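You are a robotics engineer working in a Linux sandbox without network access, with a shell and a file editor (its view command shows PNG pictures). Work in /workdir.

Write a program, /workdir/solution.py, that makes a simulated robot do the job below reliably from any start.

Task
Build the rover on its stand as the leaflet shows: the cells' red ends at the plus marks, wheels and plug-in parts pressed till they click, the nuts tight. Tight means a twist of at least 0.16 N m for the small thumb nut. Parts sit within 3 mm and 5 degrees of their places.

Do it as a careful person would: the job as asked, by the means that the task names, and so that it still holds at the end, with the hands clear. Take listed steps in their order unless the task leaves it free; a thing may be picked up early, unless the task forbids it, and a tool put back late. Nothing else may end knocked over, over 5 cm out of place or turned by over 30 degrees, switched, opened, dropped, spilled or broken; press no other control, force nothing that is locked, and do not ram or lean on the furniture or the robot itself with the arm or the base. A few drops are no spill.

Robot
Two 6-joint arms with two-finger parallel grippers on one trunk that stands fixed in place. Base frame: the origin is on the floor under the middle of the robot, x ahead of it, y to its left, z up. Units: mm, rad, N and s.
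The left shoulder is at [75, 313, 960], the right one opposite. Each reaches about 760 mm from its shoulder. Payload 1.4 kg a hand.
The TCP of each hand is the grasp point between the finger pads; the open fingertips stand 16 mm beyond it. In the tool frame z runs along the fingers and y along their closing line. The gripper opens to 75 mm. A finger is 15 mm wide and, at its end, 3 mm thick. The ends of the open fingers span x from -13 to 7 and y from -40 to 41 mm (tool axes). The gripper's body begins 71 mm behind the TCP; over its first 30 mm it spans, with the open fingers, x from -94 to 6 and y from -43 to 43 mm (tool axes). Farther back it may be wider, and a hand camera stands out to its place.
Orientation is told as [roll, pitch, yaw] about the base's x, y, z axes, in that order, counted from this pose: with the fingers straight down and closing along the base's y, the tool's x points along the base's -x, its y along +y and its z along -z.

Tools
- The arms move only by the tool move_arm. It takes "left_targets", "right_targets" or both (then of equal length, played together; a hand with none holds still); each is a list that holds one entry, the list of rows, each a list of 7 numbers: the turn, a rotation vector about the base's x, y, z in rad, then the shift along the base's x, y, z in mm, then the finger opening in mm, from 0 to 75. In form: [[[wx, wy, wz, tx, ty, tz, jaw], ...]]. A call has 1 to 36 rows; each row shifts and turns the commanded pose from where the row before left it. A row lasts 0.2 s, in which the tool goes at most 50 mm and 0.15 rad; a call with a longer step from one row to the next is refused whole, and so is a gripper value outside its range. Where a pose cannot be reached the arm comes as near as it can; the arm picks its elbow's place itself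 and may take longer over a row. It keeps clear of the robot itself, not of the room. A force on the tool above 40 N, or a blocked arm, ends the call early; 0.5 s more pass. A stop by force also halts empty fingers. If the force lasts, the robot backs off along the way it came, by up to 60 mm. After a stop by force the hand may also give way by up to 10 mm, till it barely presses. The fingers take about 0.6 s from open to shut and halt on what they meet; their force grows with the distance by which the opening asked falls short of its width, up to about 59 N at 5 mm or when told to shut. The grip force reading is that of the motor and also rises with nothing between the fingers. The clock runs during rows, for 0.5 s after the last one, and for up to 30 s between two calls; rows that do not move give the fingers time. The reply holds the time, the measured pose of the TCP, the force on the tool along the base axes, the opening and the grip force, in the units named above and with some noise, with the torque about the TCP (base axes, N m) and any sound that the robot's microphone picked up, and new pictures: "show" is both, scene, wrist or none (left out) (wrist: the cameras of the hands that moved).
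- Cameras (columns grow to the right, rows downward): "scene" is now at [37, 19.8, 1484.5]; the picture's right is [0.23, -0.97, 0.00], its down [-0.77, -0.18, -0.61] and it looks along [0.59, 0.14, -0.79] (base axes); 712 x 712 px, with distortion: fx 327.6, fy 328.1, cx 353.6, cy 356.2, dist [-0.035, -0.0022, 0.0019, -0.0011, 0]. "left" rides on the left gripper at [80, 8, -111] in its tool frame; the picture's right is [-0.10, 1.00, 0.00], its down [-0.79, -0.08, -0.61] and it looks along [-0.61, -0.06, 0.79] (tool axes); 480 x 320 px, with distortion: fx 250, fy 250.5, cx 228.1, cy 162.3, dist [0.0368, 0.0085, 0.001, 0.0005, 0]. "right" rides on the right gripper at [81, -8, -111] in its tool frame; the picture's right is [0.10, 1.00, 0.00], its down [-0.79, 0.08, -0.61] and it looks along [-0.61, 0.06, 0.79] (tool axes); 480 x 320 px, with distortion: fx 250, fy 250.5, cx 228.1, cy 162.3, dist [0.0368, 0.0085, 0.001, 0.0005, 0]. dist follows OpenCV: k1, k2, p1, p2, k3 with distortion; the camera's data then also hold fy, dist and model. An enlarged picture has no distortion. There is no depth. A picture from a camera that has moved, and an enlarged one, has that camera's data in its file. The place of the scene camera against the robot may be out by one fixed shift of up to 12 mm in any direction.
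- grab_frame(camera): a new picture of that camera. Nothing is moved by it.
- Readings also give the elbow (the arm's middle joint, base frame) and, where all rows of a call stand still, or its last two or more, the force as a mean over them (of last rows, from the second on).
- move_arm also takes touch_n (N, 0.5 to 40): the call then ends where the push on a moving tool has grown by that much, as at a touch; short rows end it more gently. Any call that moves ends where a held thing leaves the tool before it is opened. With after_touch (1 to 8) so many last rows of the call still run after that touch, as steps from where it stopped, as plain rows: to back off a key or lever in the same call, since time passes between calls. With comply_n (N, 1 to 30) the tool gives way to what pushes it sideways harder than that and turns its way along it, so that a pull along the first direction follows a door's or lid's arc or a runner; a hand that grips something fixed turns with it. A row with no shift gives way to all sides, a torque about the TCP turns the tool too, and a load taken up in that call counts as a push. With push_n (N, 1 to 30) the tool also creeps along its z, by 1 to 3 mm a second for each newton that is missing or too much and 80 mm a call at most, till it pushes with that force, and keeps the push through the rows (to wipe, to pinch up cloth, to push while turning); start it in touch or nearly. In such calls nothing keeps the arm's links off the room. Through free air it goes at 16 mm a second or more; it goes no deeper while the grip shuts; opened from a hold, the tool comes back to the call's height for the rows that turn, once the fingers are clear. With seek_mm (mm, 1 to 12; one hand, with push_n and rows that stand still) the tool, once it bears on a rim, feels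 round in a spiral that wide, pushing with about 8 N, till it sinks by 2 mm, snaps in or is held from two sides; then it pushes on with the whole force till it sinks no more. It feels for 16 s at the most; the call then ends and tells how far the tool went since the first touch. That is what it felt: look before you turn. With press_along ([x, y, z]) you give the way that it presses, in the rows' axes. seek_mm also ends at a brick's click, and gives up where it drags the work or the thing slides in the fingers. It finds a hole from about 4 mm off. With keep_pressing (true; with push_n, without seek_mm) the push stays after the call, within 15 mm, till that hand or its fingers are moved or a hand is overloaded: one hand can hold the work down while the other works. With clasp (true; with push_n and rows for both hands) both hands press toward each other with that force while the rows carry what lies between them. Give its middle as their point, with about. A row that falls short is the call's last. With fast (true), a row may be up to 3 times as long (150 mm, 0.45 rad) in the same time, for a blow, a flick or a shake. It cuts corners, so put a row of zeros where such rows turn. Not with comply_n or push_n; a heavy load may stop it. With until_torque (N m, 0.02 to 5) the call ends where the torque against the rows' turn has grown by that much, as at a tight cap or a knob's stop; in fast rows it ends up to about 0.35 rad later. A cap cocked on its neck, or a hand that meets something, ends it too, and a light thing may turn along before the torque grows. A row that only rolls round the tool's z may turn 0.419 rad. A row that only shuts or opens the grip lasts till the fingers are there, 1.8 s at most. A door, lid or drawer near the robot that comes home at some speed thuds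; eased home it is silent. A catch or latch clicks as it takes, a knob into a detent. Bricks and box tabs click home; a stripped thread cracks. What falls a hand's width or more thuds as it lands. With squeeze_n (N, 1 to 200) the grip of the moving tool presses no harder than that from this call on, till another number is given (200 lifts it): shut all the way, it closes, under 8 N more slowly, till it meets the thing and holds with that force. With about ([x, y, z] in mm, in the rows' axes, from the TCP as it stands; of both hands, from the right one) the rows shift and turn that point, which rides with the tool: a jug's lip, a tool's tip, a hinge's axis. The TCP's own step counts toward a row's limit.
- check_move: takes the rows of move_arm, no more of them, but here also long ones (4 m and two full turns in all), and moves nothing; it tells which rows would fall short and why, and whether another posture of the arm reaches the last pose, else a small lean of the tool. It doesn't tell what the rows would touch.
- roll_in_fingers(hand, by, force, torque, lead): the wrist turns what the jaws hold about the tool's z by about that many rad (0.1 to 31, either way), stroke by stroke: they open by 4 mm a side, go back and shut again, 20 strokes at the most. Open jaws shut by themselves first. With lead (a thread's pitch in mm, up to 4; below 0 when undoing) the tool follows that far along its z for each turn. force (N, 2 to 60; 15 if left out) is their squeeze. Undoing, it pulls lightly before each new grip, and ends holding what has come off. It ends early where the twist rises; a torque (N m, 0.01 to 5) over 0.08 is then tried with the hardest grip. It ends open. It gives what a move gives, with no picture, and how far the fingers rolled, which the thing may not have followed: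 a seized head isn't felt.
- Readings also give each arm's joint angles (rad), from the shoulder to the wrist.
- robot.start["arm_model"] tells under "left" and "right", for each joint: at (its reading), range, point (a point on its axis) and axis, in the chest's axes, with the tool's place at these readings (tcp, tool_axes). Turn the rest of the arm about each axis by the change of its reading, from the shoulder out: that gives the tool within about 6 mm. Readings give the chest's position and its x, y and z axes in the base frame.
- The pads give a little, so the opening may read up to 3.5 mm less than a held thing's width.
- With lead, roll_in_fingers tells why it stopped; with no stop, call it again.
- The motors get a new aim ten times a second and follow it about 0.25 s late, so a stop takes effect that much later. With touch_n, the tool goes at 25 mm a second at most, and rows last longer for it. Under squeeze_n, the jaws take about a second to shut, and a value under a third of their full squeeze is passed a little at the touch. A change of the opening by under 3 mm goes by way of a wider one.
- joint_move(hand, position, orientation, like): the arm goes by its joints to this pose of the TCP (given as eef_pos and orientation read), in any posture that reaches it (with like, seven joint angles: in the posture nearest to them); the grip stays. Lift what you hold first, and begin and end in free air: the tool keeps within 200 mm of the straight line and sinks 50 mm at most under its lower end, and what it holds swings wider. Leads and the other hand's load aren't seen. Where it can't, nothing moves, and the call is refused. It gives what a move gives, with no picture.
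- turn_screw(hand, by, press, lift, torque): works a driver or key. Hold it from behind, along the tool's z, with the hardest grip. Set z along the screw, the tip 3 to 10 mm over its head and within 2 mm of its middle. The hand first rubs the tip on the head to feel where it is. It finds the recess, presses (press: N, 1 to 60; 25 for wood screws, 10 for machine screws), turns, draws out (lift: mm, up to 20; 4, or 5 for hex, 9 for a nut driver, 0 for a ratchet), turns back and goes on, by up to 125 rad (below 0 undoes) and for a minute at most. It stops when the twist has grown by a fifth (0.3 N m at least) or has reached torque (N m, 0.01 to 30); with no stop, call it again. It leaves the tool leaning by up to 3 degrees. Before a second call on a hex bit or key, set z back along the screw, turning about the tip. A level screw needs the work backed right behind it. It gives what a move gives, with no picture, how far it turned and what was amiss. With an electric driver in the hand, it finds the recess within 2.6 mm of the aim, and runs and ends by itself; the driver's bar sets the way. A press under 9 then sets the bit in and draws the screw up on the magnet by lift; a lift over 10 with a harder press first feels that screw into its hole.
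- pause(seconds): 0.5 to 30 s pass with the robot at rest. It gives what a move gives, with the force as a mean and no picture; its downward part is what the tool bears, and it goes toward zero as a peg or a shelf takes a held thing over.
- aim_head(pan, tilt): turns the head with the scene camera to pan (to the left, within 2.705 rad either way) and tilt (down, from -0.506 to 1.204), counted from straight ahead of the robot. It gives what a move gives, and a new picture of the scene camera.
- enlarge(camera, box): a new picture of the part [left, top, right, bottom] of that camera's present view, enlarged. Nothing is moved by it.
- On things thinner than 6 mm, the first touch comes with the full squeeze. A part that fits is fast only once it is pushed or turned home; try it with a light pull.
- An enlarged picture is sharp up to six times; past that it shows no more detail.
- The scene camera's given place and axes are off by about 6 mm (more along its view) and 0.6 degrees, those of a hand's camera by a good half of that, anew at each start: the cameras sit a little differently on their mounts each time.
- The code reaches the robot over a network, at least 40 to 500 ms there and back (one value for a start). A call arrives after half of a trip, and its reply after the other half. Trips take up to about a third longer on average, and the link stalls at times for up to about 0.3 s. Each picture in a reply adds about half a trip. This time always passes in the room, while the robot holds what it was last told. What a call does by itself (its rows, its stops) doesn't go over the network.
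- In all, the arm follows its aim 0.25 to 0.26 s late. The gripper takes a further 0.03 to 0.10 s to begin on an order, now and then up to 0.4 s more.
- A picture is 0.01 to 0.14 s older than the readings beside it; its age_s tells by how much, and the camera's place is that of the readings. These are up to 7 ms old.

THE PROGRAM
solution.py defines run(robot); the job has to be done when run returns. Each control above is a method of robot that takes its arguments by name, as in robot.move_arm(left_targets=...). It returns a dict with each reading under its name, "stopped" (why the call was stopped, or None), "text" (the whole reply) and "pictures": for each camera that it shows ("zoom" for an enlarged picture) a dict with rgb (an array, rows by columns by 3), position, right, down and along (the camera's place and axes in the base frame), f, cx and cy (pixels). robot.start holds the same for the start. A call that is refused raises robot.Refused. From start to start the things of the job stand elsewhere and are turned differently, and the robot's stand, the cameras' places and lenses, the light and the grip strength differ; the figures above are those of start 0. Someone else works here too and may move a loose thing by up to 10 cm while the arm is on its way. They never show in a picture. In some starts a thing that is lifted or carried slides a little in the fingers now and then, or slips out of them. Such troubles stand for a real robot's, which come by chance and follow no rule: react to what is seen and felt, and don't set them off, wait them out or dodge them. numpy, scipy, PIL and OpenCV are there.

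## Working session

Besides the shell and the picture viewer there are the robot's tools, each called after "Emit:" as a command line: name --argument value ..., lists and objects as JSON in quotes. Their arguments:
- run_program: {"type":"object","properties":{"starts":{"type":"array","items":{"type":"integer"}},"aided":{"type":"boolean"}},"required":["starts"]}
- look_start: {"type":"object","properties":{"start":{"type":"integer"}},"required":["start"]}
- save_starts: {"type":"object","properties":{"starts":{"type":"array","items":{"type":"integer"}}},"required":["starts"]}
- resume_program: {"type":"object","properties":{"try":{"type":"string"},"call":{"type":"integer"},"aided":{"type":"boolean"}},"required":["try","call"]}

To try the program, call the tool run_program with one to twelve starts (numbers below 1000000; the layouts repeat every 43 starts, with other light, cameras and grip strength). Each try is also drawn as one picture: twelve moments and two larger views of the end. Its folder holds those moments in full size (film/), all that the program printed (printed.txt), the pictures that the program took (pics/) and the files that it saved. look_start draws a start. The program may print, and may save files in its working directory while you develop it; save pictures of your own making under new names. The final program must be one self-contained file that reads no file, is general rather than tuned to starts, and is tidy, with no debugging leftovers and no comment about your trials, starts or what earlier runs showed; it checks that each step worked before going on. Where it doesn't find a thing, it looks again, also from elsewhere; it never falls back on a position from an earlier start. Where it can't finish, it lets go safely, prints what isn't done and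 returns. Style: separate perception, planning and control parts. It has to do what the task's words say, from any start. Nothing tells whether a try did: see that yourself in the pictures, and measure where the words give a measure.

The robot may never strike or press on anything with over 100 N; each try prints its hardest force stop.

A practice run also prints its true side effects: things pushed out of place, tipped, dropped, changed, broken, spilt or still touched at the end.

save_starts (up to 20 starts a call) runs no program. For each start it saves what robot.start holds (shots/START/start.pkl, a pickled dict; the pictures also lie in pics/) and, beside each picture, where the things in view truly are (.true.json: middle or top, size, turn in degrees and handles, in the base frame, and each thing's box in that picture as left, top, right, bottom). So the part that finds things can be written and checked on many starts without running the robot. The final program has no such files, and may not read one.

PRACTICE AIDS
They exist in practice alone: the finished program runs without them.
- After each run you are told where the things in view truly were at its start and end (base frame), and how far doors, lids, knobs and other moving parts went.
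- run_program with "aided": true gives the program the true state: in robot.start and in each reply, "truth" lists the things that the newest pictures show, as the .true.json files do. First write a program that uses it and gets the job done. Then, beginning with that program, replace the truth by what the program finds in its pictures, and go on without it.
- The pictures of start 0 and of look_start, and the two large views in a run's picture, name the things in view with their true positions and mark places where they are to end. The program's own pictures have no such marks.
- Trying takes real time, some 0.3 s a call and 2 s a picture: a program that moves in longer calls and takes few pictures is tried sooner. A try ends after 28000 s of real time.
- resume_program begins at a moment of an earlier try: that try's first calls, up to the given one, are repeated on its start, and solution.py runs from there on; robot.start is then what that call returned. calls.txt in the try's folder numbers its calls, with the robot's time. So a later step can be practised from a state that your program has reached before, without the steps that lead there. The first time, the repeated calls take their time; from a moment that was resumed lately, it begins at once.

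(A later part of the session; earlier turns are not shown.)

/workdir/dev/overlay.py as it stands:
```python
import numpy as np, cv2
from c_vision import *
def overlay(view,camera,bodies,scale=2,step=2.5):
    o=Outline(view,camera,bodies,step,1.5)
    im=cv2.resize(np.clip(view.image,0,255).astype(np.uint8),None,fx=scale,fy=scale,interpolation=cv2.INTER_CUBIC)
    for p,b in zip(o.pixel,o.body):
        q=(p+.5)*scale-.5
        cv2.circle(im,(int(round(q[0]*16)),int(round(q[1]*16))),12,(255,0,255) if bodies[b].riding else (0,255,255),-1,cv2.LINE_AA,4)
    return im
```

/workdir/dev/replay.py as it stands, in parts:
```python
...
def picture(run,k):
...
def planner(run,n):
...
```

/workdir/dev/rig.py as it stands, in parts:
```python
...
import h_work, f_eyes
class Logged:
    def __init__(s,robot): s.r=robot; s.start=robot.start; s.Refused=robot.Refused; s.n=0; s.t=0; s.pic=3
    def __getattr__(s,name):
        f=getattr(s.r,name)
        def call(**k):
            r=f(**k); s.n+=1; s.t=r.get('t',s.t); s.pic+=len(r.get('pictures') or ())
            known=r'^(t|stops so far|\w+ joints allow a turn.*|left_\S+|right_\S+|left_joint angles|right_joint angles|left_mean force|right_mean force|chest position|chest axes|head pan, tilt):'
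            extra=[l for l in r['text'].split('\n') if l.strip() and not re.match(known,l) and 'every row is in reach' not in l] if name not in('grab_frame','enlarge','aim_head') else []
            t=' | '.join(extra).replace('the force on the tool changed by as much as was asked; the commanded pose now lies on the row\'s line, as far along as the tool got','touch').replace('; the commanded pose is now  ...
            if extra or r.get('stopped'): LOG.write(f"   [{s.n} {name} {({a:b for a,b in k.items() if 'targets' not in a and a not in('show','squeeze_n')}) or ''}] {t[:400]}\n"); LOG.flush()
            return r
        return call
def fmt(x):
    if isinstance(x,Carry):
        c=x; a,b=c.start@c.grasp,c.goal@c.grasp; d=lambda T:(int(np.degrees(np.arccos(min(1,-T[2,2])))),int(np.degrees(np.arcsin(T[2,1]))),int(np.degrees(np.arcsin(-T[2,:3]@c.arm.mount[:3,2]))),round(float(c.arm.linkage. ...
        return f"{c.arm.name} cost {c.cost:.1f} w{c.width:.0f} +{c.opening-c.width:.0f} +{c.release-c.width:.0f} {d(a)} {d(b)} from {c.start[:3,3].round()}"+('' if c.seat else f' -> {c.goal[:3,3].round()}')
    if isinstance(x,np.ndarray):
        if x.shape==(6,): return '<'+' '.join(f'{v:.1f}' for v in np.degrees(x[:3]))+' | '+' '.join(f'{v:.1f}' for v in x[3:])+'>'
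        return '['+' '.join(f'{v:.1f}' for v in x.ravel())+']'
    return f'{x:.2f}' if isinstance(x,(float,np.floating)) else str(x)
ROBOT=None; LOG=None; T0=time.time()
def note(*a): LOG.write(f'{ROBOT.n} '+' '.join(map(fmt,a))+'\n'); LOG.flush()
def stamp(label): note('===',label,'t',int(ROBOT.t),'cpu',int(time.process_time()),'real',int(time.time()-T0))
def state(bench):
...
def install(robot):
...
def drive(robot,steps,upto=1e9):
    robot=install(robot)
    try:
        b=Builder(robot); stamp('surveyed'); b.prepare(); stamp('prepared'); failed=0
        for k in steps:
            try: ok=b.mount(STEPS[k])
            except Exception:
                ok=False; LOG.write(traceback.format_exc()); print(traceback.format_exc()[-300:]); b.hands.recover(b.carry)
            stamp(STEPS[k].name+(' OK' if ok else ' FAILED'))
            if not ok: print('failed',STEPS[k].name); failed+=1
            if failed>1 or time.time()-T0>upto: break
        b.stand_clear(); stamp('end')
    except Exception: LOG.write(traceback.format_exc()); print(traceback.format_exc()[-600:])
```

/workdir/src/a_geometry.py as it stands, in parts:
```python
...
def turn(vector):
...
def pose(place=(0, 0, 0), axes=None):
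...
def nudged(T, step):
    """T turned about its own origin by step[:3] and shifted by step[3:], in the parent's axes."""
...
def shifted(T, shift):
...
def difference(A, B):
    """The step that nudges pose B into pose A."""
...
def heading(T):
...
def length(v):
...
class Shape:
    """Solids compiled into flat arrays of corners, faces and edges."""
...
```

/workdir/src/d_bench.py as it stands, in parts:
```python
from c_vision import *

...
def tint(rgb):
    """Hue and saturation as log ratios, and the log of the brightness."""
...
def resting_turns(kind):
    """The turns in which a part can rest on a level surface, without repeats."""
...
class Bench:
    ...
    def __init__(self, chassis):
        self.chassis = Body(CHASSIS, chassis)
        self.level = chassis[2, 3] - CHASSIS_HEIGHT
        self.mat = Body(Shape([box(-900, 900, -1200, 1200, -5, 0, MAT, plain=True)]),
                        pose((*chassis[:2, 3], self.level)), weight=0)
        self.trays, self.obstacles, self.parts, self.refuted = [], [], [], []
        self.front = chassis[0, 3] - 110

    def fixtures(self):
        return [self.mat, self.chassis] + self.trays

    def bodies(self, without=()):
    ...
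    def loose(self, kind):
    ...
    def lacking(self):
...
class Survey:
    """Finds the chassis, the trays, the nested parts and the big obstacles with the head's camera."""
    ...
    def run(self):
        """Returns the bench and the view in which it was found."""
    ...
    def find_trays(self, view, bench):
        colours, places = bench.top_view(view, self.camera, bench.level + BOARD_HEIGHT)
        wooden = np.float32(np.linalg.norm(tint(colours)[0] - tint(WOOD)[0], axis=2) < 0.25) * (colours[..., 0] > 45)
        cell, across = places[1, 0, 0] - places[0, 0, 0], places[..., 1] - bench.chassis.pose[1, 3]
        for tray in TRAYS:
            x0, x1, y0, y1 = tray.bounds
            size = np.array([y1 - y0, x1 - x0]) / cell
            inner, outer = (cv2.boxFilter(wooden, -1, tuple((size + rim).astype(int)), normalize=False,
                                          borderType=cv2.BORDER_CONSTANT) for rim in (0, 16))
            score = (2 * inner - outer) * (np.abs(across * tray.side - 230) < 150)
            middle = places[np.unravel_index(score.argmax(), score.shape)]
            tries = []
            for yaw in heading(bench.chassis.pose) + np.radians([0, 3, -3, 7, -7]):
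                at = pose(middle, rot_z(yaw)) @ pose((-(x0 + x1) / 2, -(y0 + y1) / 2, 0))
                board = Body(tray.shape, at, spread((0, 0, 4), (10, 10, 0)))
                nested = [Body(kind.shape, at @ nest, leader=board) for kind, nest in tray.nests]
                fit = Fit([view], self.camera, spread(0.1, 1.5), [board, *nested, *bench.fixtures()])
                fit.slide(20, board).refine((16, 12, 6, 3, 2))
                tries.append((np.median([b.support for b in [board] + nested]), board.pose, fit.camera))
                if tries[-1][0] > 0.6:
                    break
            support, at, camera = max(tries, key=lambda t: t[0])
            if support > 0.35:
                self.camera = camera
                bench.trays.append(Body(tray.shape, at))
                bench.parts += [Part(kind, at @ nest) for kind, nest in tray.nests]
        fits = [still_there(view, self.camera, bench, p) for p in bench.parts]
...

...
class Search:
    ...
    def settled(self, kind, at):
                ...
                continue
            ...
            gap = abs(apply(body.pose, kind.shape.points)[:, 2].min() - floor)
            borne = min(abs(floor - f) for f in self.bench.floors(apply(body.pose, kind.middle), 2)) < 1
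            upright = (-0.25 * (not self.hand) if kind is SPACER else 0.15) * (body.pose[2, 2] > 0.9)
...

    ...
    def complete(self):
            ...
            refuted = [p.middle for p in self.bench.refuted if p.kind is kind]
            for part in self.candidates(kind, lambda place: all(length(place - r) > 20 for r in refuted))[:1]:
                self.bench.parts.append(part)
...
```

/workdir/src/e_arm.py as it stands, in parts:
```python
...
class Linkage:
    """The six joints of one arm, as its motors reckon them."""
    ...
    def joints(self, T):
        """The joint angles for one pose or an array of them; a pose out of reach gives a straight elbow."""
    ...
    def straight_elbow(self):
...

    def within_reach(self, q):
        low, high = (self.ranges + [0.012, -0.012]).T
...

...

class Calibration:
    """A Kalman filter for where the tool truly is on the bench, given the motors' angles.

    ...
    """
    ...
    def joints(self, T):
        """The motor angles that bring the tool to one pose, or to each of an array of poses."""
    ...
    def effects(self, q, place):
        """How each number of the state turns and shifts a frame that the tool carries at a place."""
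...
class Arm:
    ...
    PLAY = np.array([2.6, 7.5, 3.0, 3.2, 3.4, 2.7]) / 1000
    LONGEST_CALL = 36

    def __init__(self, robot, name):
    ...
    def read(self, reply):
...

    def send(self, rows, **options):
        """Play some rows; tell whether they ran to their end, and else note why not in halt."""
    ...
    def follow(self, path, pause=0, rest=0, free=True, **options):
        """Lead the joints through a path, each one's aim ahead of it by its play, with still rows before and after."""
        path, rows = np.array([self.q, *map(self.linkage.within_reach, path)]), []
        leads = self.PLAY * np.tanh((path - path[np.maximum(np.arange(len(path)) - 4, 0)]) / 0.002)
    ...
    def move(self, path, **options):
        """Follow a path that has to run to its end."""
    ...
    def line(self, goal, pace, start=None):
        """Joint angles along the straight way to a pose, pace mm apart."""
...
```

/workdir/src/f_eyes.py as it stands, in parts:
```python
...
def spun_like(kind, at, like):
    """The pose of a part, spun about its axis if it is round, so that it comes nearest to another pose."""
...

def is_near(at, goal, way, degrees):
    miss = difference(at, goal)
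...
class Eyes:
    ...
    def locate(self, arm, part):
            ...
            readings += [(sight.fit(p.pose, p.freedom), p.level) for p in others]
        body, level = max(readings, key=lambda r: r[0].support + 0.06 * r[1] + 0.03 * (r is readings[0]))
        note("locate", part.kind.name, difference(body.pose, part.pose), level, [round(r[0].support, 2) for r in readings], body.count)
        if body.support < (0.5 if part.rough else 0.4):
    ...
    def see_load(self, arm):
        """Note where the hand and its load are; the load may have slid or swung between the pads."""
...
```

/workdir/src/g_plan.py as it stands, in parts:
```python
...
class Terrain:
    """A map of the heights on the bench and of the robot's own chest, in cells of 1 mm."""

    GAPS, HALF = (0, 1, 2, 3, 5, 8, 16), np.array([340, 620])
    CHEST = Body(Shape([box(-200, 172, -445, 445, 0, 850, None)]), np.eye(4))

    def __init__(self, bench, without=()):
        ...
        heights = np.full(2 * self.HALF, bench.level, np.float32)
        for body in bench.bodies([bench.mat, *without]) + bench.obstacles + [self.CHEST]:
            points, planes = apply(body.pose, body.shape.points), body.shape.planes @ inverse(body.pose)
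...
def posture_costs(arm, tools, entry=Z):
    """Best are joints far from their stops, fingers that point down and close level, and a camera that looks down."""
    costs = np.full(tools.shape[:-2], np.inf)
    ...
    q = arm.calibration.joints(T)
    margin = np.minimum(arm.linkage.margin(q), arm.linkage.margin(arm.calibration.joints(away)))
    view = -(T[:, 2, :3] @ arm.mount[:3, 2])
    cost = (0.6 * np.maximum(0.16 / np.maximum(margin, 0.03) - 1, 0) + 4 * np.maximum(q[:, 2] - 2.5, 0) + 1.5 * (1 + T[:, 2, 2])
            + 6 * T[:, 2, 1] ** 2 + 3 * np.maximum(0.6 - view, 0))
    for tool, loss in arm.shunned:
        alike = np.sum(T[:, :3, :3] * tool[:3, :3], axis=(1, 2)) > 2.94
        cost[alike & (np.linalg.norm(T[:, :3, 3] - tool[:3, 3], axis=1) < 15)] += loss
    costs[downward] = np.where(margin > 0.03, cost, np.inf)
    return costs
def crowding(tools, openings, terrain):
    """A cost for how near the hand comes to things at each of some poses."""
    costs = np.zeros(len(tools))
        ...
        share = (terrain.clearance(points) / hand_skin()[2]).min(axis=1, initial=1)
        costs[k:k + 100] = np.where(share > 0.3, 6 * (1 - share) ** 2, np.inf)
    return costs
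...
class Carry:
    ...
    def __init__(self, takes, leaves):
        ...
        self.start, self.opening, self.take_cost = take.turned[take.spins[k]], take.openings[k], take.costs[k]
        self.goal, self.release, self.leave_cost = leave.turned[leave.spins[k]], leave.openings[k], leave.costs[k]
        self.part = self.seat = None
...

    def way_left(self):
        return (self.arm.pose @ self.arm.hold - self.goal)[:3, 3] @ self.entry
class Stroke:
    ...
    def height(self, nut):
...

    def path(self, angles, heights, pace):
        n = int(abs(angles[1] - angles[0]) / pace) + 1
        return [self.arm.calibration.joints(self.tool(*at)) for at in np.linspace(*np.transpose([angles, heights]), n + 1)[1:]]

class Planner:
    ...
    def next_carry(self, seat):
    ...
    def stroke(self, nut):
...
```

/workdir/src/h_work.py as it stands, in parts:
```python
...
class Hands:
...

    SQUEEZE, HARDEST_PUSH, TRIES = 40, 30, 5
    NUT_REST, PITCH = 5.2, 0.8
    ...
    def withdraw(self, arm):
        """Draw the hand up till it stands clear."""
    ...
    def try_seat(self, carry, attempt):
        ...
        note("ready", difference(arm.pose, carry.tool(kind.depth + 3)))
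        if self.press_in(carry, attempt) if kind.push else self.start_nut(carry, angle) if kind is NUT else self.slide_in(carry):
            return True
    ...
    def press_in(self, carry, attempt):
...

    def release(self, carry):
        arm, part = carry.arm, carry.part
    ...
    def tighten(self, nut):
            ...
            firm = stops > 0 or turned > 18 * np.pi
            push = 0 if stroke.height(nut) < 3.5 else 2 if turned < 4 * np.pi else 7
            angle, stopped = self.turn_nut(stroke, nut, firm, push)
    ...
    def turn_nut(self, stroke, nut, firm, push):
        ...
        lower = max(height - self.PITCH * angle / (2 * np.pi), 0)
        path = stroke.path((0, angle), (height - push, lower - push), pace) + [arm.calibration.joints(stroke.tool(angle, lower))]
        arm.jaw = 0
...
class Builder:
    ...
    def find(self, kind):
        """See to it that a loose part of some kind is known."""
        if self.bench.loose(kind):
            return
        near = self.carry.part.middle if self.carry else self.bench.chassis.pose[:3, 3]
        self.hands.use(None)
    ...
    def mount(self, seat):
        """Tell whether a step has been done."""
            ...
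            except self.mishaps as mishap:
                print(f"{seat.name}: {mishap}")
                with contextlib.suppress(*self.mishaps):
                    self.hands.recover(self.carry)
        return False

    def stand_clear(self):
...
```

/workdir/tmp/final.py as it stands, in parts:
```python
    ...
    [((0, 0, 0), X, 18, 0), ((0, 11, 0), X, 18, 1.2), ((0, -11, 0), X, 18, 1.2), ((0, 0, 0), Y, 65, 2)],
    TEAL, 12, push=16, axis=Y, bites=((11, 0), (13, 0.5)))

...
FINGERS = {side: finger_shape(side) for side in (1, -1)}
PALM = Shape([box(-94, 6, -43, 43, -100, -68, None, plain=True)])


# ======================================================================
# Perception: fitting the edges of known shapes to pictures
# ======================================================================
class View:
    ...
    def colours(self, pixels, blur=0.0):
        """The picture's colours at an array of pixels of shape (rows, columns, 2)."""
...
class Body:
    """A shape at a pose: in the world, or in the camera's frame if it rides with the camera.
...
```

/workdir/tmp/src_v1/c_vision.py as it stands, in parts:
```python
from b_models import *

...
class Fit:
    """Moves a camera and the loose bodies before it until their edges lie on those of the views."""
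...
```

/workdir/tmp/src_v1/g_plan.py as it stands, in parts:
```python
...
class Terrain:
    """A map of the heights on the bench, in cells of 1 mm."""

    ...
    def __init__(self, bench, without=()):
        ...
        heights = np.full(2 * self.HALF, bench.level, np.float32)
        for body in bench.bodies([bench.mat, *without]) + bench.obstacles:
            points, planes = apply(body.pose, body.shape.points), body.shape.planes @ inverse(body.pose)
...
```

```bash
cd /workdir; ls tmp/*.py; cat > dev/fake.py <<'EOF'
from replay import *
class Fake:
    """Replays the survey's pictures of a run."""
    def __init__(s,run): s.run=run; s.k=3
    def aim_head(s,**k): s.k+=1; return dict(pictures=dict(scene=picture(s.run,s.k)))
    def enlarge(s,**k): s.k+=1; return dict(pictures=dict(zoom=picture(s.run,s.k)))
EOF
cat > tmp/t_tray.py <<'EOF'
import sys; sys.path[:0]=['/workdir/dev']
from fake import *
import d_bench
old=Fit.refine
def refine(s,*a):
    r=old(s,*a)
    if len(s.bodies)>6 and s.bodies[1].leader: print(s.bodies[0].pose[:3,3].round(),np.degrees(heading(s.bodies[0].pose)).round(1),[round(b.support,2) for b in s.bodies[:10]]); L.append(overlay(s.views[0],s.camera,s.bodies,1,6))
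    return r
L=[]; Fit.refine=refine
sv=Survey(Fake(sys.argv[1])); bench,view=sv.run(); print(len(bench.trays),len(bench.parts))
cv2.imwrite('tmp/ov.png',cv2.resize(L[-1],None,fx=0.6,fy=0.6,interpolation=cv2.INTER_AREA)[...,::-1])
EOF
python3 tmp/t_tray.py 16/1
```

```text
tmp/armerr.py
tmp/armerr2.py
tmp/body.py
tmp/dbg.py
tmp/dbg2.py
tmp/dyn.py
tmp/dyn2.py
tmp/dyn3.py
tmp/dyn4.py
tmp/dyn5.py
tmp/dyn6.py
tmp/final.py
tmp/finger.py
tmp/initcams.py
tmp/kin0.py
tmp/lim.py
tmp/slab.py
tmp/stiff.py
tmp/t1.py
tmp/t2.py
tmp/t_arm.py
tmp/t_plan.py
tmp/t_search.py
tmp/t_survey.py
tmp/tab.py
tmp/truthbench.py
[456. 181. 765.] -1.3 [np.float64(0.94), np.float64(0.74), np.float64(0.79), np.float64(0.12), np.float64(0.97), np.float64(0.94), np.float64(0.0), np.float64(0.93)]
[ 194. -159.  765.] -0.0 [np.float64(0.5), np.float64(0.0), np.float64(0.1), np.float64(0.2), np.float64(0.0), np.float64(0.05), np.float64(0.08), np.float64(0.11), np.float64(0.0), np.float64(0.0)]
[ 194. -159.  765.] -0.0 [np.float64(0.51), np.float64(0.0), np.float64(0.15), np.float64(0.17), np.float64(0.0), np.float64(0.05), np.float64(0.08), np.float64(0.1), np.float64(0.0), np.float64(0.0)]
[ 200. -159.  765.] -0.1 [np.float64(0.4), np.float64(0.0), np.float64(0.15), np.float64(0.24), np.float64(0.04), np.float64(0.06), np.float64(0.03), np.float64(0.19), np.float64(0.0), np.float64(0.11)]
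[ 193. -168.  765.] 3.7 [np.float64(0.11), np.float64(0.1), np.float64(0.0), np.float64(0.24), np.float64(0.03), np.float64(0.04), np.float64(0.06), np.float64(0.16), np.float64(0.0), np.float64(0.08)]
[ 201. -155.  765.] -6.4 [np.float64(0.08), np.float64(0.0), np.float64(0.16), np.float64(0.6), np.float64(0.03), np.float64(0.21), np.float64(0.05), np.float64(0.06), np.float64(0.0), np.float64(0.0)]
1 4
```

View /workdir/tmp/ov.png

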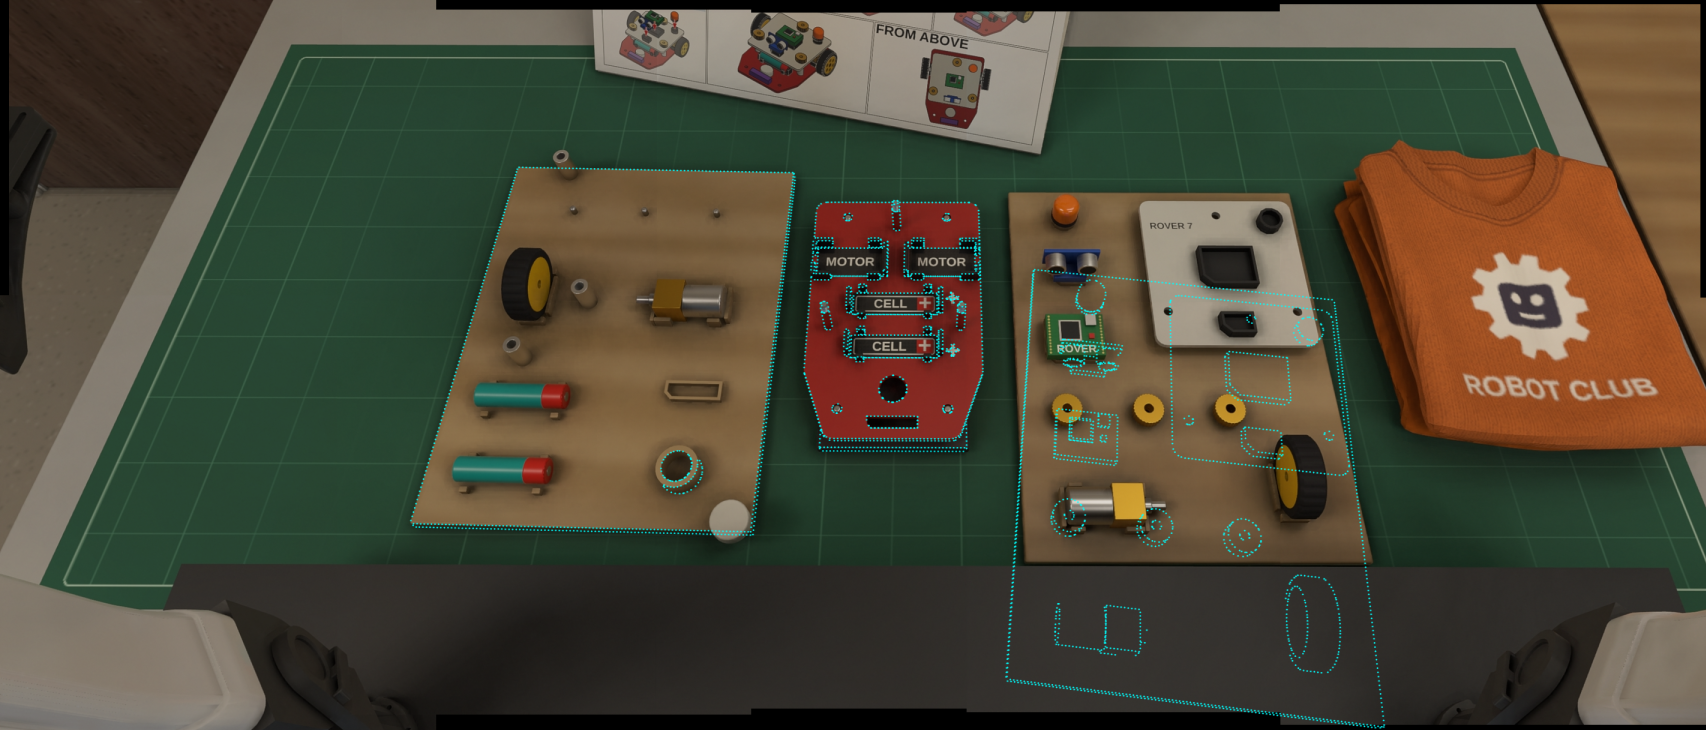

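```bash
cd /workdir; grep -v "  look l\|  look r" runs/016_start4/log.txt | cut -c1-210 | sed 's/np.float64//g' | sed -n '1,48p'
```

```text
11 found control module [285.0 -423.6 752.4] 1.00 True 1.12
11 found line sensor [287.3 231.0 753.2] 0.97 False 1.63
11 found caster [621.9 -28.7 755.8] 1.00 True 1.63
11 found spacer [618.0 232.5 756.9] 1.00 True 1.35
11 found spacer [572.0 228.6 766.9] 1.00 True 1.26
11 found spacer [536.5 204.8 766.9] 1.00 True 1.16
11 === surveyed t 6 cpu 23 real 101
28 === prepared t 62 cpu 28 real 194
28 carry rear cell left cost 1.9 w18 +12 +6 (22, 0, 30, 0.28) (24, 9, 30, 0.28) from [393. 229. 762.]
33 locate cell <-0.5 -0.0 -0.1 | -0.1 0.1 -0.5> True [(0.72)] 248
36 locate cell <-0.3 -0.0 0.1 | -0.1 -0.8 -0.6> True [(0.63)] 250
38 down <0.1 0.4 0.1 | -2.2 1.3 -0.9>
40 shut 16.90 18 <-0.1 -0.2 0.0 | 1.2 -0.8 0.3> <-0.0 0.2 0.0 | 0.3 -0.3 0.5>
42 grasped <-0.3 -0.0 -0.2 | -0.7 -1.1 0.2> 0.58 236
   [43 move_arm ] stopped in row 6 (left hand): the held thing left the tool
43 !! rear cell: the cell has slipped
44 carry rear cell left cost 1.9 w18 +12 +6 (22, 0, 30, 0.28) (24, 9, 30, 0.27) from [339. 228. 762.]
49 locate cell <-0.6 -0.0 0.3 | -0.4 0.0 -0.7> True [(0.72)] 248
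52 locate cell <-0.5 -0.0 0.1 | -0.3 -0.8 -0.6> True [(0.7)] 259
54 down <-0.1 0.6 -0.1 | -0.3 -0.7 -1.1>
57 shut 16.60 18 <0.2 0.3 0.1 | -1.0 1.2 -0.1> <-0.0 0.1 0.1 | -0.2 0.3 0.3>
59 grasped <0.4 0.0 0.4 | -0.5 -0.2 -0.2> 0.60 210
63 hold <0.0 -0.2 0.0 | -0.1 -0.0 -0.0> 0.62 234
66 hold <0.0 0.2 0.0 | 0.1 0.0 0.1> 0.64 226
70 ready <-0.0 -0.2 -0.1 | 0.6 -0.1 0.6>
   [71 move_arm {'touch_n': 16}] heard: snap | stopped in row 19 (left hand): touch
71 pushed 16 <-0.5 -0.3 0.2 | 1.4 -0.2 -1.3>
75 left <-1.1 -0.0 -0.0 | 0.4 -0.9 0.3> 0.78 184
75 === rear cell OK t 126 cpu 41 real 408
84 found cell [393.4 228.9 761.6] -0.99 True 1.30
84 carry front cell left cost 0.9 w18 +12 +8 (14, -2, 38, 0.3) (17, 9, 37, 0.3) from [393. 229. 762.]
89 locate cell <-0.2 0.0 -0.6 | -2.0 0.5 -0.2> True [(0.59)] 256
92 locate cell <-0.7 -0.0 0.3 | -0.5 -0.4 -0.6> True [(0.63)] 248
94 down <0.0 0.1 -0.0 | -1.2 0.1 -1.0>
97 shut 17.00 18 <-0.0 -0.0 -0.1 | 0.3 -0.6 -0.2> <-0.0 0.2 -0.2 | -1.1 -0.8 -0.6>
99 grasped <-0.4 -0.0 0.5 | -0.3 -0.4 -0.3> 0.60 222
103   slid? <-0.0 -0.0 0.0 | 0.1 -0.1 -0.1> 0.58 <-1.4 0.1 -0.0 | 0.1 -0.7 0.0> 0.60
103 hold <0.1 -1.4 -0.2 | -0.7 0.1 0.2> 0.60 220
106   slid? <0.1 0.0 -0.0 | 0.0 0.1 0.0> 0.58 <0.4 0.0 0.1 | -0.1 0.6 0.6> 0.60
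106 hold <-0.0 0.5 -0.1 | 0.5 0.1 -0.7> 0.60 224
110 ready <-0.1 -0.1 -0.1 | 0.7 0.4 0.8>
   [111 move_arm {'touch_n': 16}] heard: snap | stopped in row 20 (left hand): touch
111 pushed 16 <-0.5 -0.5 0.0 | 0.1 -1.3 0.8>
115 left <-0.9 -0.0 -0.2 | 0.2 -0.5 0.2> 0.68 185
115 === front cell OK t 184 cpu 55 real 627
115 carry line sensor left cost 2.0 w46 +12 +8 (20, 14, 37, 0.31) (14, 0, 37, 0.32) from [290. 231. 743.]
120 locate line sensor <-3.6 -3.2 -3.2 | 0.9 0.4 1.0> False [(0.3)] 327
120 !! line sensor: the line sensor is not where it was
```

```bash
cd /workdir; grep -v "  look l\|  look r\|slid?" runs/016_start7/log.txt | cut -c1-170 | sed 's/np.float64//g' | grep -v "^[0-9]* hold" | sed -n '1,62p'
```

```text
11 found distance sensor [354.9 -389.1 762.0] 1.00 True 1.57
11 found caster [650.1 208.1 757.7] 1.00 True 1.62
11 found spacer [623.0 282.0 768.7] 1.00 True 1.35
11 found spacer [616.7 243.0 768.7] 1.00 True 1.27
11 found spacer [603.7 151.9 768.7] 1.00 True 1.21
11 === surveyed t 7 cpu 14 real 50
28 === prepared t 63 cpu 20 real 118
28 carry rear spacer left cost 2.7 w12 +12 +8 (37, 0, 14, 0.32) (37, 0, 14, 0.26) from [604. 152. 769.]
33 locate spacer <0.2 -0.7 -61.3 | -3.7 3.8 2.9> False [(0.86), (0.88), (0.96)] 217
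36 locate spacer <0.0 0.1 0.0 | 0.1 -0.3 -0.7> False [(0.96)] 231
37 down <-0.1 0.3 -0.1 | -1.7 0.2 -1.3>
39 shut 12.20 12 <0.0 -0.2 0.0 | -0.3 -1.0 0.1> <0.2 -0.2 0.2 | 0.4 0.1 0.3>
41 grasped <0.5 0.6 0.0 | 1.8 1.0 -0.9> 0.94 176
52 ready <-0.1 0.0 0.0 | 1.1 0.1 -1.1>
53 probe <-1.0 -1.4 -0.0 | 4.4 -2.3 36.3> 39.50
54 felt <-0.9 -1.3 -0.2 | 4.2 -2.9 33.0>
57 seen <-0.8 -1.1 -0.0 | 6.4 -2.6 2.8>
58 felt <-1.1 -1.8 0.0 | 5.9 -2.8 1.0>
61 seen <-1.1 -1.1 0.0 | 6.4 -2.7 1.6>
61 !! The spacer has not gone in.
73 ready <0.0 0.0 -0.2 | -1.4 -1.2 0.4>
74 probe <-0.8 -1.4 0.0 | 4.1 -2.3 39.4> 39.50
75 felt <-0.7 -1.1 -0.1 | 4.9 -3.2 33.5>
78 seen <-1.2 -2.0 -0.1 | 5.0 -4.9 6.1>
79 felt <-0.9 -1.4 -0.1 | 6.2 -4.3 1.3>
82 seen <-0.9 -1.4 -0.2 | 5.1 -4.5 2.4>
82 !! The spacer has not gone in.
90 ready <0.2 0.4 0.0 | 0.1 0.6 0.7>
91 probe <-0.5 -0.9 0.1 | 4.3 -1.9 38.1> 39.50
92 felt <-0.8 -1.1 0.1 | 5.1 -2.4 31.5>
95 seen <-1.1 -1.7 -0.1 | 5.1 -4.7 3.8>
96 felt <-0.8 -1.2 0.1 | 5.9 -3.1 0.4>
99 seen <-1.2 -1.1 -0.1 | 5.1 -4.6 1.2>
99 !! The spacer has not gone in.
109 ready <-0.1 0.0 -0.1 | -0.1 0.1 -0.3>
110 probe <-0.7 -1.1 -0.1 | 2.9 -2.8 39.0> 39.50
111 felt <-0.8 -1.3 -0.0 | 4.6 -3.2 33.7>
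114 seen <-1.3 -2.1 0.0 | 5.2 -5.0 7.0>
115 felt <-0.9 -1.4 0.1 | 5.8 -3.6 0.7>
118 seen <-1.0 -1.5 -0.3 | 5.1 -4.9 2.4>
118 !! The spacer has not gone in.
130 ready <-0.2 0.1 0.3 | -0.3 -0.6 0.1>
131 probe <-0.9 -1.1 0.2 | 3.5 -2.8 38.5> 39.50
132 felt <-0.8 -1.0 0.0 | 4.6 -3.6 33.3>
135 seen <-1.1 -1.6 0.1 | 6.2 -3.5 3.8>
136 felt <-0.9 -1.7 0.1 | 6.6 -3.0 0.9>
139 seen <-0.9 -1.2 0.1 | 5.9 -3.9 1.7>
139 !! The spacer has not gone in.
150 left <-0.4 -0.4 0.0 | 0.9 0.3 1.7> 0.95 242
150 carry rear spacer left cost 2.7 w12 +12 +8 (37, 0, 14, 0.24) (37, 0, 14, 0.24) from [617. 243. 769.]
155 locate spacer <-0.7 0.6 -0.0 | -0.7 3.3 1.7> True [(0.91), (0.89), (0.93)] 251
158 locate spacer <-0.2 -0.4 0.0 | 0.1 -0.2 -0.4> True [(0.89)] 244
160 down <-0.2 0.1 0.1 | 1.1 0.4 2.0>
163 shut 12.10 12 <-0.1 0.3 0.0 | -0.4 -1.6 -0.3> <-0.0 0.1 0.0 | -0.4 -0.1 -0.3>
165 grasped <0.5 0.5 -0.0 | 1.1 0.1 0.9> 0.90 180
174 ready <0.1 0.2 -0.1 | -0.4 -0.3 -0.6>
175 probe <-0.3 -0.8 0.1 | 3.3 -1.2 34.2> 39.50
178 seen <-0.2 -1.6 0.5 | 5.3 -0.2 5.1>
179 felt <-0.9 -1.5 0.1 | 7.3 -0.5 1.9>
182 seen <-0.4 -1.2 0.0 | 5.5 -0.8 1.0>
182 !! The spacer has not gone in.
194 ready <-0.2 -0.1 0.1 | -0.1 -0.2 -1.0>
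```

```bash
cd /workdir; cp -r src tmp/src_016; python3 - <<'EOF'
import re
def sub(f,a,b,n=1):
    s=open(f).read(); assert s.count(a)>=1,(f,a); 
    if n==1: assert s.count(a)==1,(f,a,s.count(a))
    open(f,'w').write(s.replace(a,b))
B,D,E,F,G,H=[f'src/{n}.py' for n in('b_models','d_bench','e_arm','f_eyes','g_plan','h_work')]
# --- the robot's base plate
sub(B,'''PALM = Shape([box(-94, 6, -43, 43, -100, -68, None, plain=True)])''','''PALM = Shape([box(-94, 6, -43, 43, -100, -68, None, plain=True)])

# The plate that carries the robot's arms, in the base frame.
PLATE_FRONT, PLATE_SIDE, PLATE_TOP = 153.0, 438.0, 878.0
PLATE = Shape([box(-100, PLATE_FRONT, -PLATE_SIDE, PLATE_SIDE, PLATE_TOP - 60, PLATE_TOP, None, plain=True)])''')
sub(B,'''    TEAL, 12, push=16''','''    TEAL, 13.7, push=16''')
sub(D,'''        self.trays, self.obstacles, self.parts, self.refuted = [], [], [], []''','''        self.plate = Body(PLATE, np.eye(4), weight=0)
        self.trays, self.obstacles, self.parts, self.refuted = [], [], [], []''')
sub(D,'''return [self.mat, self.chassis] + self.trays''','''return [self.mat, self.plate, self.chassis] + self.trays''')
sub(D,'''        wooden = np.float32(np.linalg.norm(tint(colours)[0] - tint(WOOD)[0], axis=2) < 0.25) * (colours[..., 0] > 45)
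''','''        wooden = (np.linalg.norm(tint(colours)[0] - tint(WOOD)[0], axis=2) < 0.25) & (colours[..., 0] > 45)
        wooden = np.float32(wooden & (places[..., 0] > PLATE_FRONT + 25))
''')
sub(D,'''lambda place: all(length(place - r) > 20 for r in refuted))''','''lambda place: sum(length(place - r) < 20 for r in refuted) < 2)''')
sub(G,'''    """A map of the heights on the bench and of the robot's own chest, in cells of 1 mm."""''','''    """A map of the heights on the bench, in cells of 1 mm."""''')
sub(G,'''    CHEST = Body(Shape([box(-200, 172, -445, 445, 0, 850, None)]), np.eye(4))
''','')
sub(G,''' + bench.obstacles + [self.CHEST]:''',''' + bench.obstacles:''')
sub(G,'''        costs[k:k + 100] = np.where(share > 0.3, 6 * (1 - share) ** 2, np.inf)''','''        before_robot = (points[..., 2] < PLATE_TOP - 20) & (np.abs(points[..., 1]) < PLATE_SIDE + 10)
        too_near = (before_robot * (PLATE_FRONT + 23 - points[..., 0])).max(axis=1, initial=0)
        costs[k:k + 100] = np.where(share > 0.3, 6 * (1 - share) ** 2 + 0.15 * too_near, np.inf)''')
sub(G,'''    """A cost for how near the hand comes to things at each of some poses."""''','''    """A cost for how near the hand comes to things, and to the robot's body, at each of some poses."""''')
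sub(G,'''fingers that point down and close level, and a camera that looks down."""''','''fingers that point down and close level, and a camera that looks down past the robot."""''')
sub(G,'''    margin = np.minimum(arm.linkage.margin(q), arm.linkage.margin(arm.calibration.joints(away)))
    view = -(T[:, 2, :3] @ arm.mount[:3, 2])
''','''    margin = np.minimum(arm.margin(q), arm.margin(arm.calibration.joints(away)))
    view, place, to_camera = -(T[:, 2, :3] @ arm.mount[:3, 2]), T[:, :3, 3], T[:, :3, :3] @ arm.mount[:3, 3]
    passing = place + to_camera * np.clip((PLATE_TOP - place[:, 2:]) / np.maximum(to_camera[:, 2:], 1), 0, 1)
    hidden = np.clip((PLATE_FRONT + 25 - passing[:, 0]) / 15, 0, 1) * (np.abs(passing[:, 1]) < PLATE_SIDE)
''')
sub(G,'''            + 6 * T[:, 2, 1] ** 2 + 3 * np.maximum(0.6 - view, 0))
    for tool, loss in arm.shunned:
        alike = np.sum(T[:, :3, :3] * tool[:3, :3], axis=(1, 2)) > 2.94
        cost[alike & (np.linalg.norm(T[:, :3, 3] - tool[:3, 3], axis=1) < 15)] += loss
    costs[downward] = np.where(margin > 0.03, cost, np.inf)''','''            + 6 * T[:, 2, 1] ** 2 + 4.5 * np.maximum(0.6 - view, 0) + 3 * hidden)
    for tool, loss in arm.shunned:
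        unlike = (3 - np.sum(T[:, :3, :3] * tool[:3, :3], axis=(1, 2))) / 0.1 + np.sum((place - tool[:3, 3]) ** 2, axis=1) / 20 ** 2
        cost += loss * np.exp(-unlike)
    costs[downward] = np.where(margin > 0.03, cost, np.inf)''')
sub(G,'arm.linkage.margin(','arm.margin(',0)
# --- joint stops with offsets, stiffness
s=open(E).read()
a=s.index('    def within_reach(self, q):'); b=s.index('class Calibration:')
s=s[:a].rstrip()+'\n\n\n'+s[b:]
open(E,'w').write(s)
sub(E,'''    def send(self, rows, **options):''','''    def stops(self):
        """The least and the greatest motor angles; a joint's offset brings one of its stops nearer."""
        offsets = self.calibration.state[Calibration.OFFSET]
        return self.linkage.ranges[:, 0] - np.minimum(offsets, 0), self.linkage.ranges[:, 1] - np.maximum(offsets, 0)

    def within_reach(self, q):
        low, high = self.stops()
        low[2] = self.linkage.straight_elbow() + 0.14
        return np.clip(q, low + 0.012, high - 0.012)

    def margin(self, q):
        """How far, in rad, a posture keeps from the joints' stops and, in like measure, from singular postures."""
        low, high = self.stops()
        spare = (Linkage.UPPER_ARM + length(Linkage.FOREARM)) * (1 - np.cos((q[..., 2] - self.linkage.straight_elbow()) / 2))
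        return np.min([np.minimum(q - low, high - q).min(axis=-1), spare / 130, (np.sin(q[..., 4]) - 0.35) / 2], axis=0)

    def levers(self, q, point, way):
        """The torque in each joint, in N mm, for each newton that the hand exerts at a point."""
        return way @ self.calibration.effects(q, point)[3:, :6]

    def bearing(self, tool, point, force):
        """The aim with which the arm, if it is held up at a tool pose, exerts a force at a point and nothing else."""
        q = self.calibration.joints(tool)
        return q + self.levers(q, point, force) / self.STIFFNESS

    def gentle_force(self, point, way):
        """The force under which the hand gives by a few millimetres."""
        return 6.0 / np.sum(self.levers(self.q, point, way) ** 2 / self.STIFFNESS)

    def send(self, rows, **options):''')
sub(E,'self.linkage.within_reach','self.within_reach',0)
sub(E,'''    LONGEST_CALL = 36
''','''    STIFFNESS = np.array([80, 80, 80, 10, 10, 10]) * 1000.0
    LONGEST_CALL = 36
''')
sub('dev/rig.py','c.arm.linkage.margin','c.arm.margin')
sub(G,'''    def way_left(self):''','''    def bearing(self, way, force, aside=(0, 0), spin=0.0):
        """The aim with which the part, if it is held up at that pose, is pressed toward its goal."""
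        tool = self.tool(way, aside, spin)
        return self.arm.bearing(tool, (tool @ self.arm.hold)[:3, 3], -force * self.entry)

    def shun(self, loss):
        self.arm.shunned += [(self.start @ self.grasp, loss), (self.goal @ self.grasp, loss)]

    def way_left(self):''')
sub(G,'''        self.goal, self.release, self.leave_cost = leave.turned[leave.spins[k]], leave.openings[k], leave.costs[k]''','''        self.goal, self.release = leave.turned[leave.spins[k]], leave.openings[k]''')
sub(G,'''    def path(self, angles, heights, pace):
        n = int(abs(angles[1] - angles[0]) / pace) + 1
        return [self.arm.calibration.joints(self.tool(*at)) for at in np.linspace(*np.transpose([angles, heights]), n + 1)[1:]]''','''    def path(self, angles, heights, pace, force=0.0):
        n = int(abs(angles[1] - angles[0]) / pace) + 1
        return [self.arm.bearing(self.tool(*at), self.start[:3, 3], -force * Z)
                for at in np.linspace(*np.transpose([angles, heights]), n + 1)[1:]]''')
s=open(H).read()
a=s.index('        if self.press_in(carry, attempt) if kind.push'); b=s.index('    def release(self, carry):')
s=s[:a]+'''        if self.start_nut(carry, angle) if kind is NUT else self.enter(carry, 3.2 + 0.4 * attempt) and (
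                self.press_home(carry) if kind.push else self.slide_home(carry)):
            return True
        print(f"The {kind.name} has not gone in.")
        arm.go(carry.tool(kind.depth + 6), 4)
        self.withdraw(arm)
        return False

    def lean(self, carry, way):
        """Bring the part to some way short of its goal and let it bear lightly on whatever stops it."""
        arm, force = carry.arm, carry.gentle_force()
        arm.move(arm.line(carry.tool(way), 2) + [carry.bearing(way, force * k / 3) for k in (1, 2, 3)], rest=1, free=False)
        note("probe", force, difference(arm.pose, carry.tool(0)), carry.part.kind.depth)

    def feel(self, carry, way, radius):
        """Rub the part round in a spiral while it bears lightly on whatever stops it."""
        force, twist = carry.gentle_force(), 0.015 * (carry.part.kind is DECK)
        spiral = [carry.bearing(way, force, radius * (k + 4) / 28 * np.array([np.cos(k * np.pi / 4), np.sin(k * np.pi / 4)]),
                                twist * np.sin(k / 2)) for k in range(25)]
        carry.arm.move(spiral + [carry.bearing(way, force)] * 2, rest=1, free=False)
        note("felt", difference(carry.arm.pose, carry.tool(0)))

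    def enter(self, carry, radius):
        """Find the mouth of the seat; tell whether the part is in it, unless the seat is too shallow to tell."""
        depth = carry.part.kind.depth
        self.lean(carry, depth - 2)
        if carry.way_left() > depth - 4.5:
            self.feel(carry, depth - 2, radius)
        return carry.way_left() < depth - 4.5 or depth < 8 and carry.part.kind.push > 0

    def slide_home(self, carry):
        arm = carry.arm
        arm.go(carry.tool(-3), 3, rest=1, free=False)
        for again in (True, False):
            self.eyes.see_load(arm)
            note("seen", difference(carry.part.pose, carry.goal))
            if is_near(carry.part.pose, carry.goal, 4 if carry.part.kind is SPACER else 2.5, 3.5):
                return True
            if again:
                self.feel(carry, -2, 2)
                arm.go(carry.tool(-2), 3, free=False)
        return False

    def press(self, carry, force):
        """Push the part straight toward its seat with some force; tell whether it has clicked."""
        arm, way = carry.arm, max(carry.way_left(), 0)
        rising = [carry.bearing(way * (1 - share), force * share) for share in np.linspace(0.2, 1, 9)]
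        arm.sounds = []
        arm.follow(rising + rising[-1:] * 3 + [carry.bearing(0, force * share) for share in (0.6, 0.3, 0.1, 0)], free=False)
        note("pushed", force, difference(arm.pose, carry.tool(0)))
        return [s for s in arm.sounds if s in ("snap", "pop")][-1:] == ["snap"]

    def press_home(self, carry):
        force = carry.part.kind.push
        for more in (0, 5, 10):
            if more:
                self.feel(carry, carry.way_left() - 2, 3.2)
            if self.press(carry, force + more):
                return True
        return False

    def start_nut(self, carry, angle):
        """Set the nut on its post and give it a first turn."""
        arm, way = carry.arm, self.NUT_REST - 1
        self.lean(carry, way)
        self.feel(carry, way, 2)
        turns = np.linspace(0, -angle, int(angle / 0.14) + 2)[1:]
        arm.move([carry.bearing(way, carry.gentle_force(), spin=a) for a in turns] + [carry.bearing(way, 0, spin=-angle)], free=False)
        carry.goal = nudged(carry.goal, np.r_[-angle * Z, 0 * Z])
        self.eyes.see_load(arm)
        note("seen", difference(carry.part.pose, carry.goal))
        return is_near(spun_like(NUT, carry.part.pose, carry.goal), shifted(carry.goal, (self.NUT_REST - 0.6) * Z), 2.2, 6)

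'''+s[b:]
open(H,'w').write(s)
sub(H,'''    SQUEEZE, HARDEST_PUSH, TRIES = 40, 30, 5''','''    SQUEEZE, TRIES = 40, 4''')
sub(H,'''            push = 0 if stroke.height(nut) < 3.5 else 2 if turned < 4 * np.pi else 7''','''            push = 0 if stroke.height(nut) < 3.5 else 1.5 if turned < 4 * np.pi else 4''')
sub(H,'''stroke.path((0, angle), (height - push, lower - push), pace) +''','''stroke.path((0, angle), (height, lower), pace, push) +''')
sub(E,'''    def gentle_force(self, point, way):
        """The force under which the hand gives by a few millimetres."""
        return 6.0 / np.sum(self.levers(self.q, point, way) ** 2 / self.STIFFNESS)
''','''    def softness(self, point, way):
        """By how many millimetres the hand gives at a point for each newton."""
        return np.sum(self.levers(self.q, point, way) ** 2 / self.STIFFNESS)
''')
sub(G,'''    def shun(self, loss):''','''    def gentle_force(self):
        return 6.0 / self.arm.softness(self.goal[:3, 3], self.entry)

    def shun(self, loss):''')
sub(H,'''                print(f"{seat.name}: {mishap}")
''','''                print(f"{seat.name}: {mishap}")
                if self.carry:
                    self.carry.shun(0.5)
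''')
sub(H,'''        """See to it that a loose part of some kind is known."""
        if self.bench.loose(kind):
            return
''','''        """Look for the parts of some kind that have got lost; one at least has to be known."""
        if kind not in self.bench.lacking():
            return
''')
sub(F,'''r[0].support + 0.06 * r[1] + 0.03 * (r is readings[0]))''','''r[0].support + 0.06 * r[1] + 0.03 * (r is readings[0])
                          - 0.15 * (not r[1] and lies_level(part.kind, r[0].pose)))''')
sub(F,'''def is_near(at, goal, way, degrees):''','''def lies_level(kind, at):
    """Tell whether a part is turned as it would be on a level surface."""
    ups = [twin @ rest[2] for rest in resting_turns(kind) for twin in kind.twins]
    return min(length(up - at[2, :3]) if kind.axis is None else abs(np.arcsin(np.clip(up @ kind.axis, -1, 1)) - np.arcsin(at[2, :3] @ kind.axis * 0.99999))
               for up in ups) < 0.05


def is_near(at, goal, way, degrees):''')
sub('dev/rig.py','''        def call(**k):
''','''        def call(**k):
            if time.time()-T0>s.limit: raise TimeUp()
''')
sub('dev/rig.py','''class Logged:
''','''class TimeUp(BaseException): pass
class Logged:
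    limit=1e9
''')
sub('dev/rig.py','''    robot=install(robot)
    try:
        b=Builder''','''    robot=install(robot); robot.limit=upto
    try:
        b=Builder''')
sub('dev/rig.py','''            if failed>1 or time.time()-T0>upto: break
        b.stand_clear(); stamp('end')
''','''            if failed: break
        b.stand_clear(); stamp('end')
    except TimeUp: stamp('time up')
''')
sub('dev/rig.py',"    return f'{x:.2f}' if","    if isinstance(x,list): return '['+' '.join(map(fmt,x))+']'\n    return f'{x:.2f}' if")
EOF
cat tmp/t_plan.py; python3 tmp/t_tray.py 16/1 | tail -2 | sed 's/np.float64//g'
```

```text
import sys; sys.path[:0]=['dev','src','tmp']
from t_search import *
from g_plan import *
import d_bench; d_bench.note=lambda *a:0
def describe(c):
    a,b=c.start@c.grasp,c.goal@c.grasp; d=lambda T:(int(np.degrees(np.arccos(-T[2,2]))),int(np.degrees(np.arcsin(T[2,1]))),int(np.degrees(np.arcsin(-T[2,:3]@c.arm.mount[:3,2]))),round(float(c.arm.linkage.margin(c.arm.calibration.joints(T))),2))
    return f"{c.arm.name[0]} {c.cost:.1f} w{c.width:.0f} +{c.opening-c.width:.0f} +{c.release-c.width:.0f} {d(a)} {d(b)}"+('' if c.seat else f' -> {c.goal[:3,3].round()} {c.goal[2,2]:.1f}')
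if __name__=='__main__':
  for s in map(int,sys.argv[1:]):
    view,cam,bench,T=load(s); Search(view,cam,bench).complete()
    class R: start=pickle.load(open(f'shots/{s}/start.pkl','rb'))
    arms=[Arm(R,n) for n in('left','right')]; P=Planner(bench,arms); print(s,bench.chassis.pose[:3,3].round(),bench.front,[k.name for k in bench.lacking()]); t0=time.time()
    for seat in STEPS:
        for _ in range(4):
            t=time.time()
            try: c=P.next_carry(seat)
            except (Trouble,IndexError) as e: print('  ',seat.name,'TROUBLE',e); break
            if c.cost>1.5 or time.time()-t>2: print('  ',seat.name,describe(c),f'{time.time()-t:.1f}s')
            c.part.pose=c.goal; c.part.seat=c.seat
            if c.seat and seat.kind is NUT:
                t=time.time(); k=P.stroke(seat,c.part); print('     stroke',k.arm.name,round(k.cost,1),round(np.degrees(k.angle)),round(np.degrees(np.arccos(-k.tool(0,0)[2,2]))),f'{time.time()-t:.1f}s')
            if c.seat: break
    print('  total',round(time.time()-t0))
[ 284. -159.  765.] -0.0 [(0.91), (0.94), (0.92), (0.95), (0.94), (0.96), (0.95), (0.99), (0.94), (0.9)]
2 13
```

```bash
cd /workdir; cat > dev/ed.py <<'EOF'
B,C,D,E,F,G,H=[f'/workdir/src/{n}.py' for n in('b_models','c_vision','d_bench','e_arm','f_eyes','g_plan','h_work')]
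def sub(f,a,b,n=1):
    s=open(f).read(); assert s.count(a)>=1,(f,a)
    if n==1: assert s.count(a)==1,(f,a,s.count(a))
    open(f,'w').write(s.replace(a,b))
def cut(f,a,b,new=''):
    s=open(f).read(); i=s.index(a); j=s.index(b,i); open(f,'w').write(s[:i]+new+s[j:])
EOF
python3 - <<'EOF'
import sys; sys.path[:0]=['dev']
from ed import *
cut(F,'def lies_level','def is_near')
sub(F,'''(r is readings[0])
                          - 0.15 * (not r[1] and lies_level(part.kind, r[0].pose)))''','(r is readings[0]))')
sub(D,'''            borne = min(''','''            if not level and gap < 4.5 and length(body.pose[2, :3] - at[2, :3]) < 0.05:
                continue
            borne = min(''')
EOF
cat > tmp/t_plan2.py <<'EOF'
import sys,time; sys.path[:0]=['/workdir/dev']
from replay import *
for a in sys.argv[1:]:
    run,n,*steps=a.split(':'); P,seat=planner(run,int(n)); print(a)
    for k in map(int,steps):
      for _ in range(3):
        t=time.time()
        try: c=P.next_carry(STEPS[k])
        except Trouble as e: print(e); break
        print(' ',STEPS[k].name,fmt(c),f'{time.time()-t:.1f}s'); c.part.pose=c.goal; c.part.seat=c.seat
        if c.seat: break
EOF
python3 tmp/t_plan2.py 16/1:105:2:3 16/7:28:8:9:10 16/12:28:8:9:10 16/9:28:8:9:10
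```

```text
16/1:105:2:3
  line sensor left cost 6.9 w46 +12 +6 (14, 0, 67, 0.32) (15, 0, 67, 0.31) from [167. 375. 754.] 1.4s
  caster left cost 1.8 w27 +12 +8 (14, 0, 66, 0.31) (15, 0, 67, 0.31) from [202. 138. 764.] 2.6s
16/7:28:8:9:10
  rear spacer left cost 3.7 w12 +12 +8 (37, 0, 14, 0.23) (37, 0, 14, 0.26) from [617. 243. 769.] 1.9s
  left spacer left cost 0.4 w12 +12 +8 (22, 0, 74, 0.16) (22, 0, 74, 0.29) from [604. 152. 769.] 1.0s
  right spacer left cost 0.8 w12 +12 +6 (30, 0, 82, 0.16) (29, 0, 81, 0.14) from [623. 282. 769.] 0.5s
16/12:28:8:9:10
  rear spacer left cost 4.2 w12 +12 +8 (38, 0, 13, 0.17) (37, 0, 14, 0.3) from [705. 301. 766.] 1.6s
  left spacer left cost 1.2 w12 +12 +8 (37, 0, 85, 0.11) (37, 0, 86, 0.22) from [652. 331. 766.] 1.1s
  right spacer left cost 2.0 w12 +12 +8 (37, 0, 86, 0.08) (37, 0, 86, 0.16) from [667. 296. 766.] 0.5s
16/9:28:8:9:10
  rear spacer left cost 3.9 w12 +12 +8 (38, 0, 14, 0.31) (37, 0, 14, 0.27) from [679. 275. 767.] 1.6s
  left spacer left cost 0.0 w12 +12 +8 (7, 0, 59, 0.2) (7, 0, 59, 0.19) from [530. 239. 777.] 0.9s
  right spacer left cost 0.8 w12 +12 +6 (29, 0, 81, 0.14) (30, 0, 81, 0.16) from [642. 271. 777.] 0.4s
```

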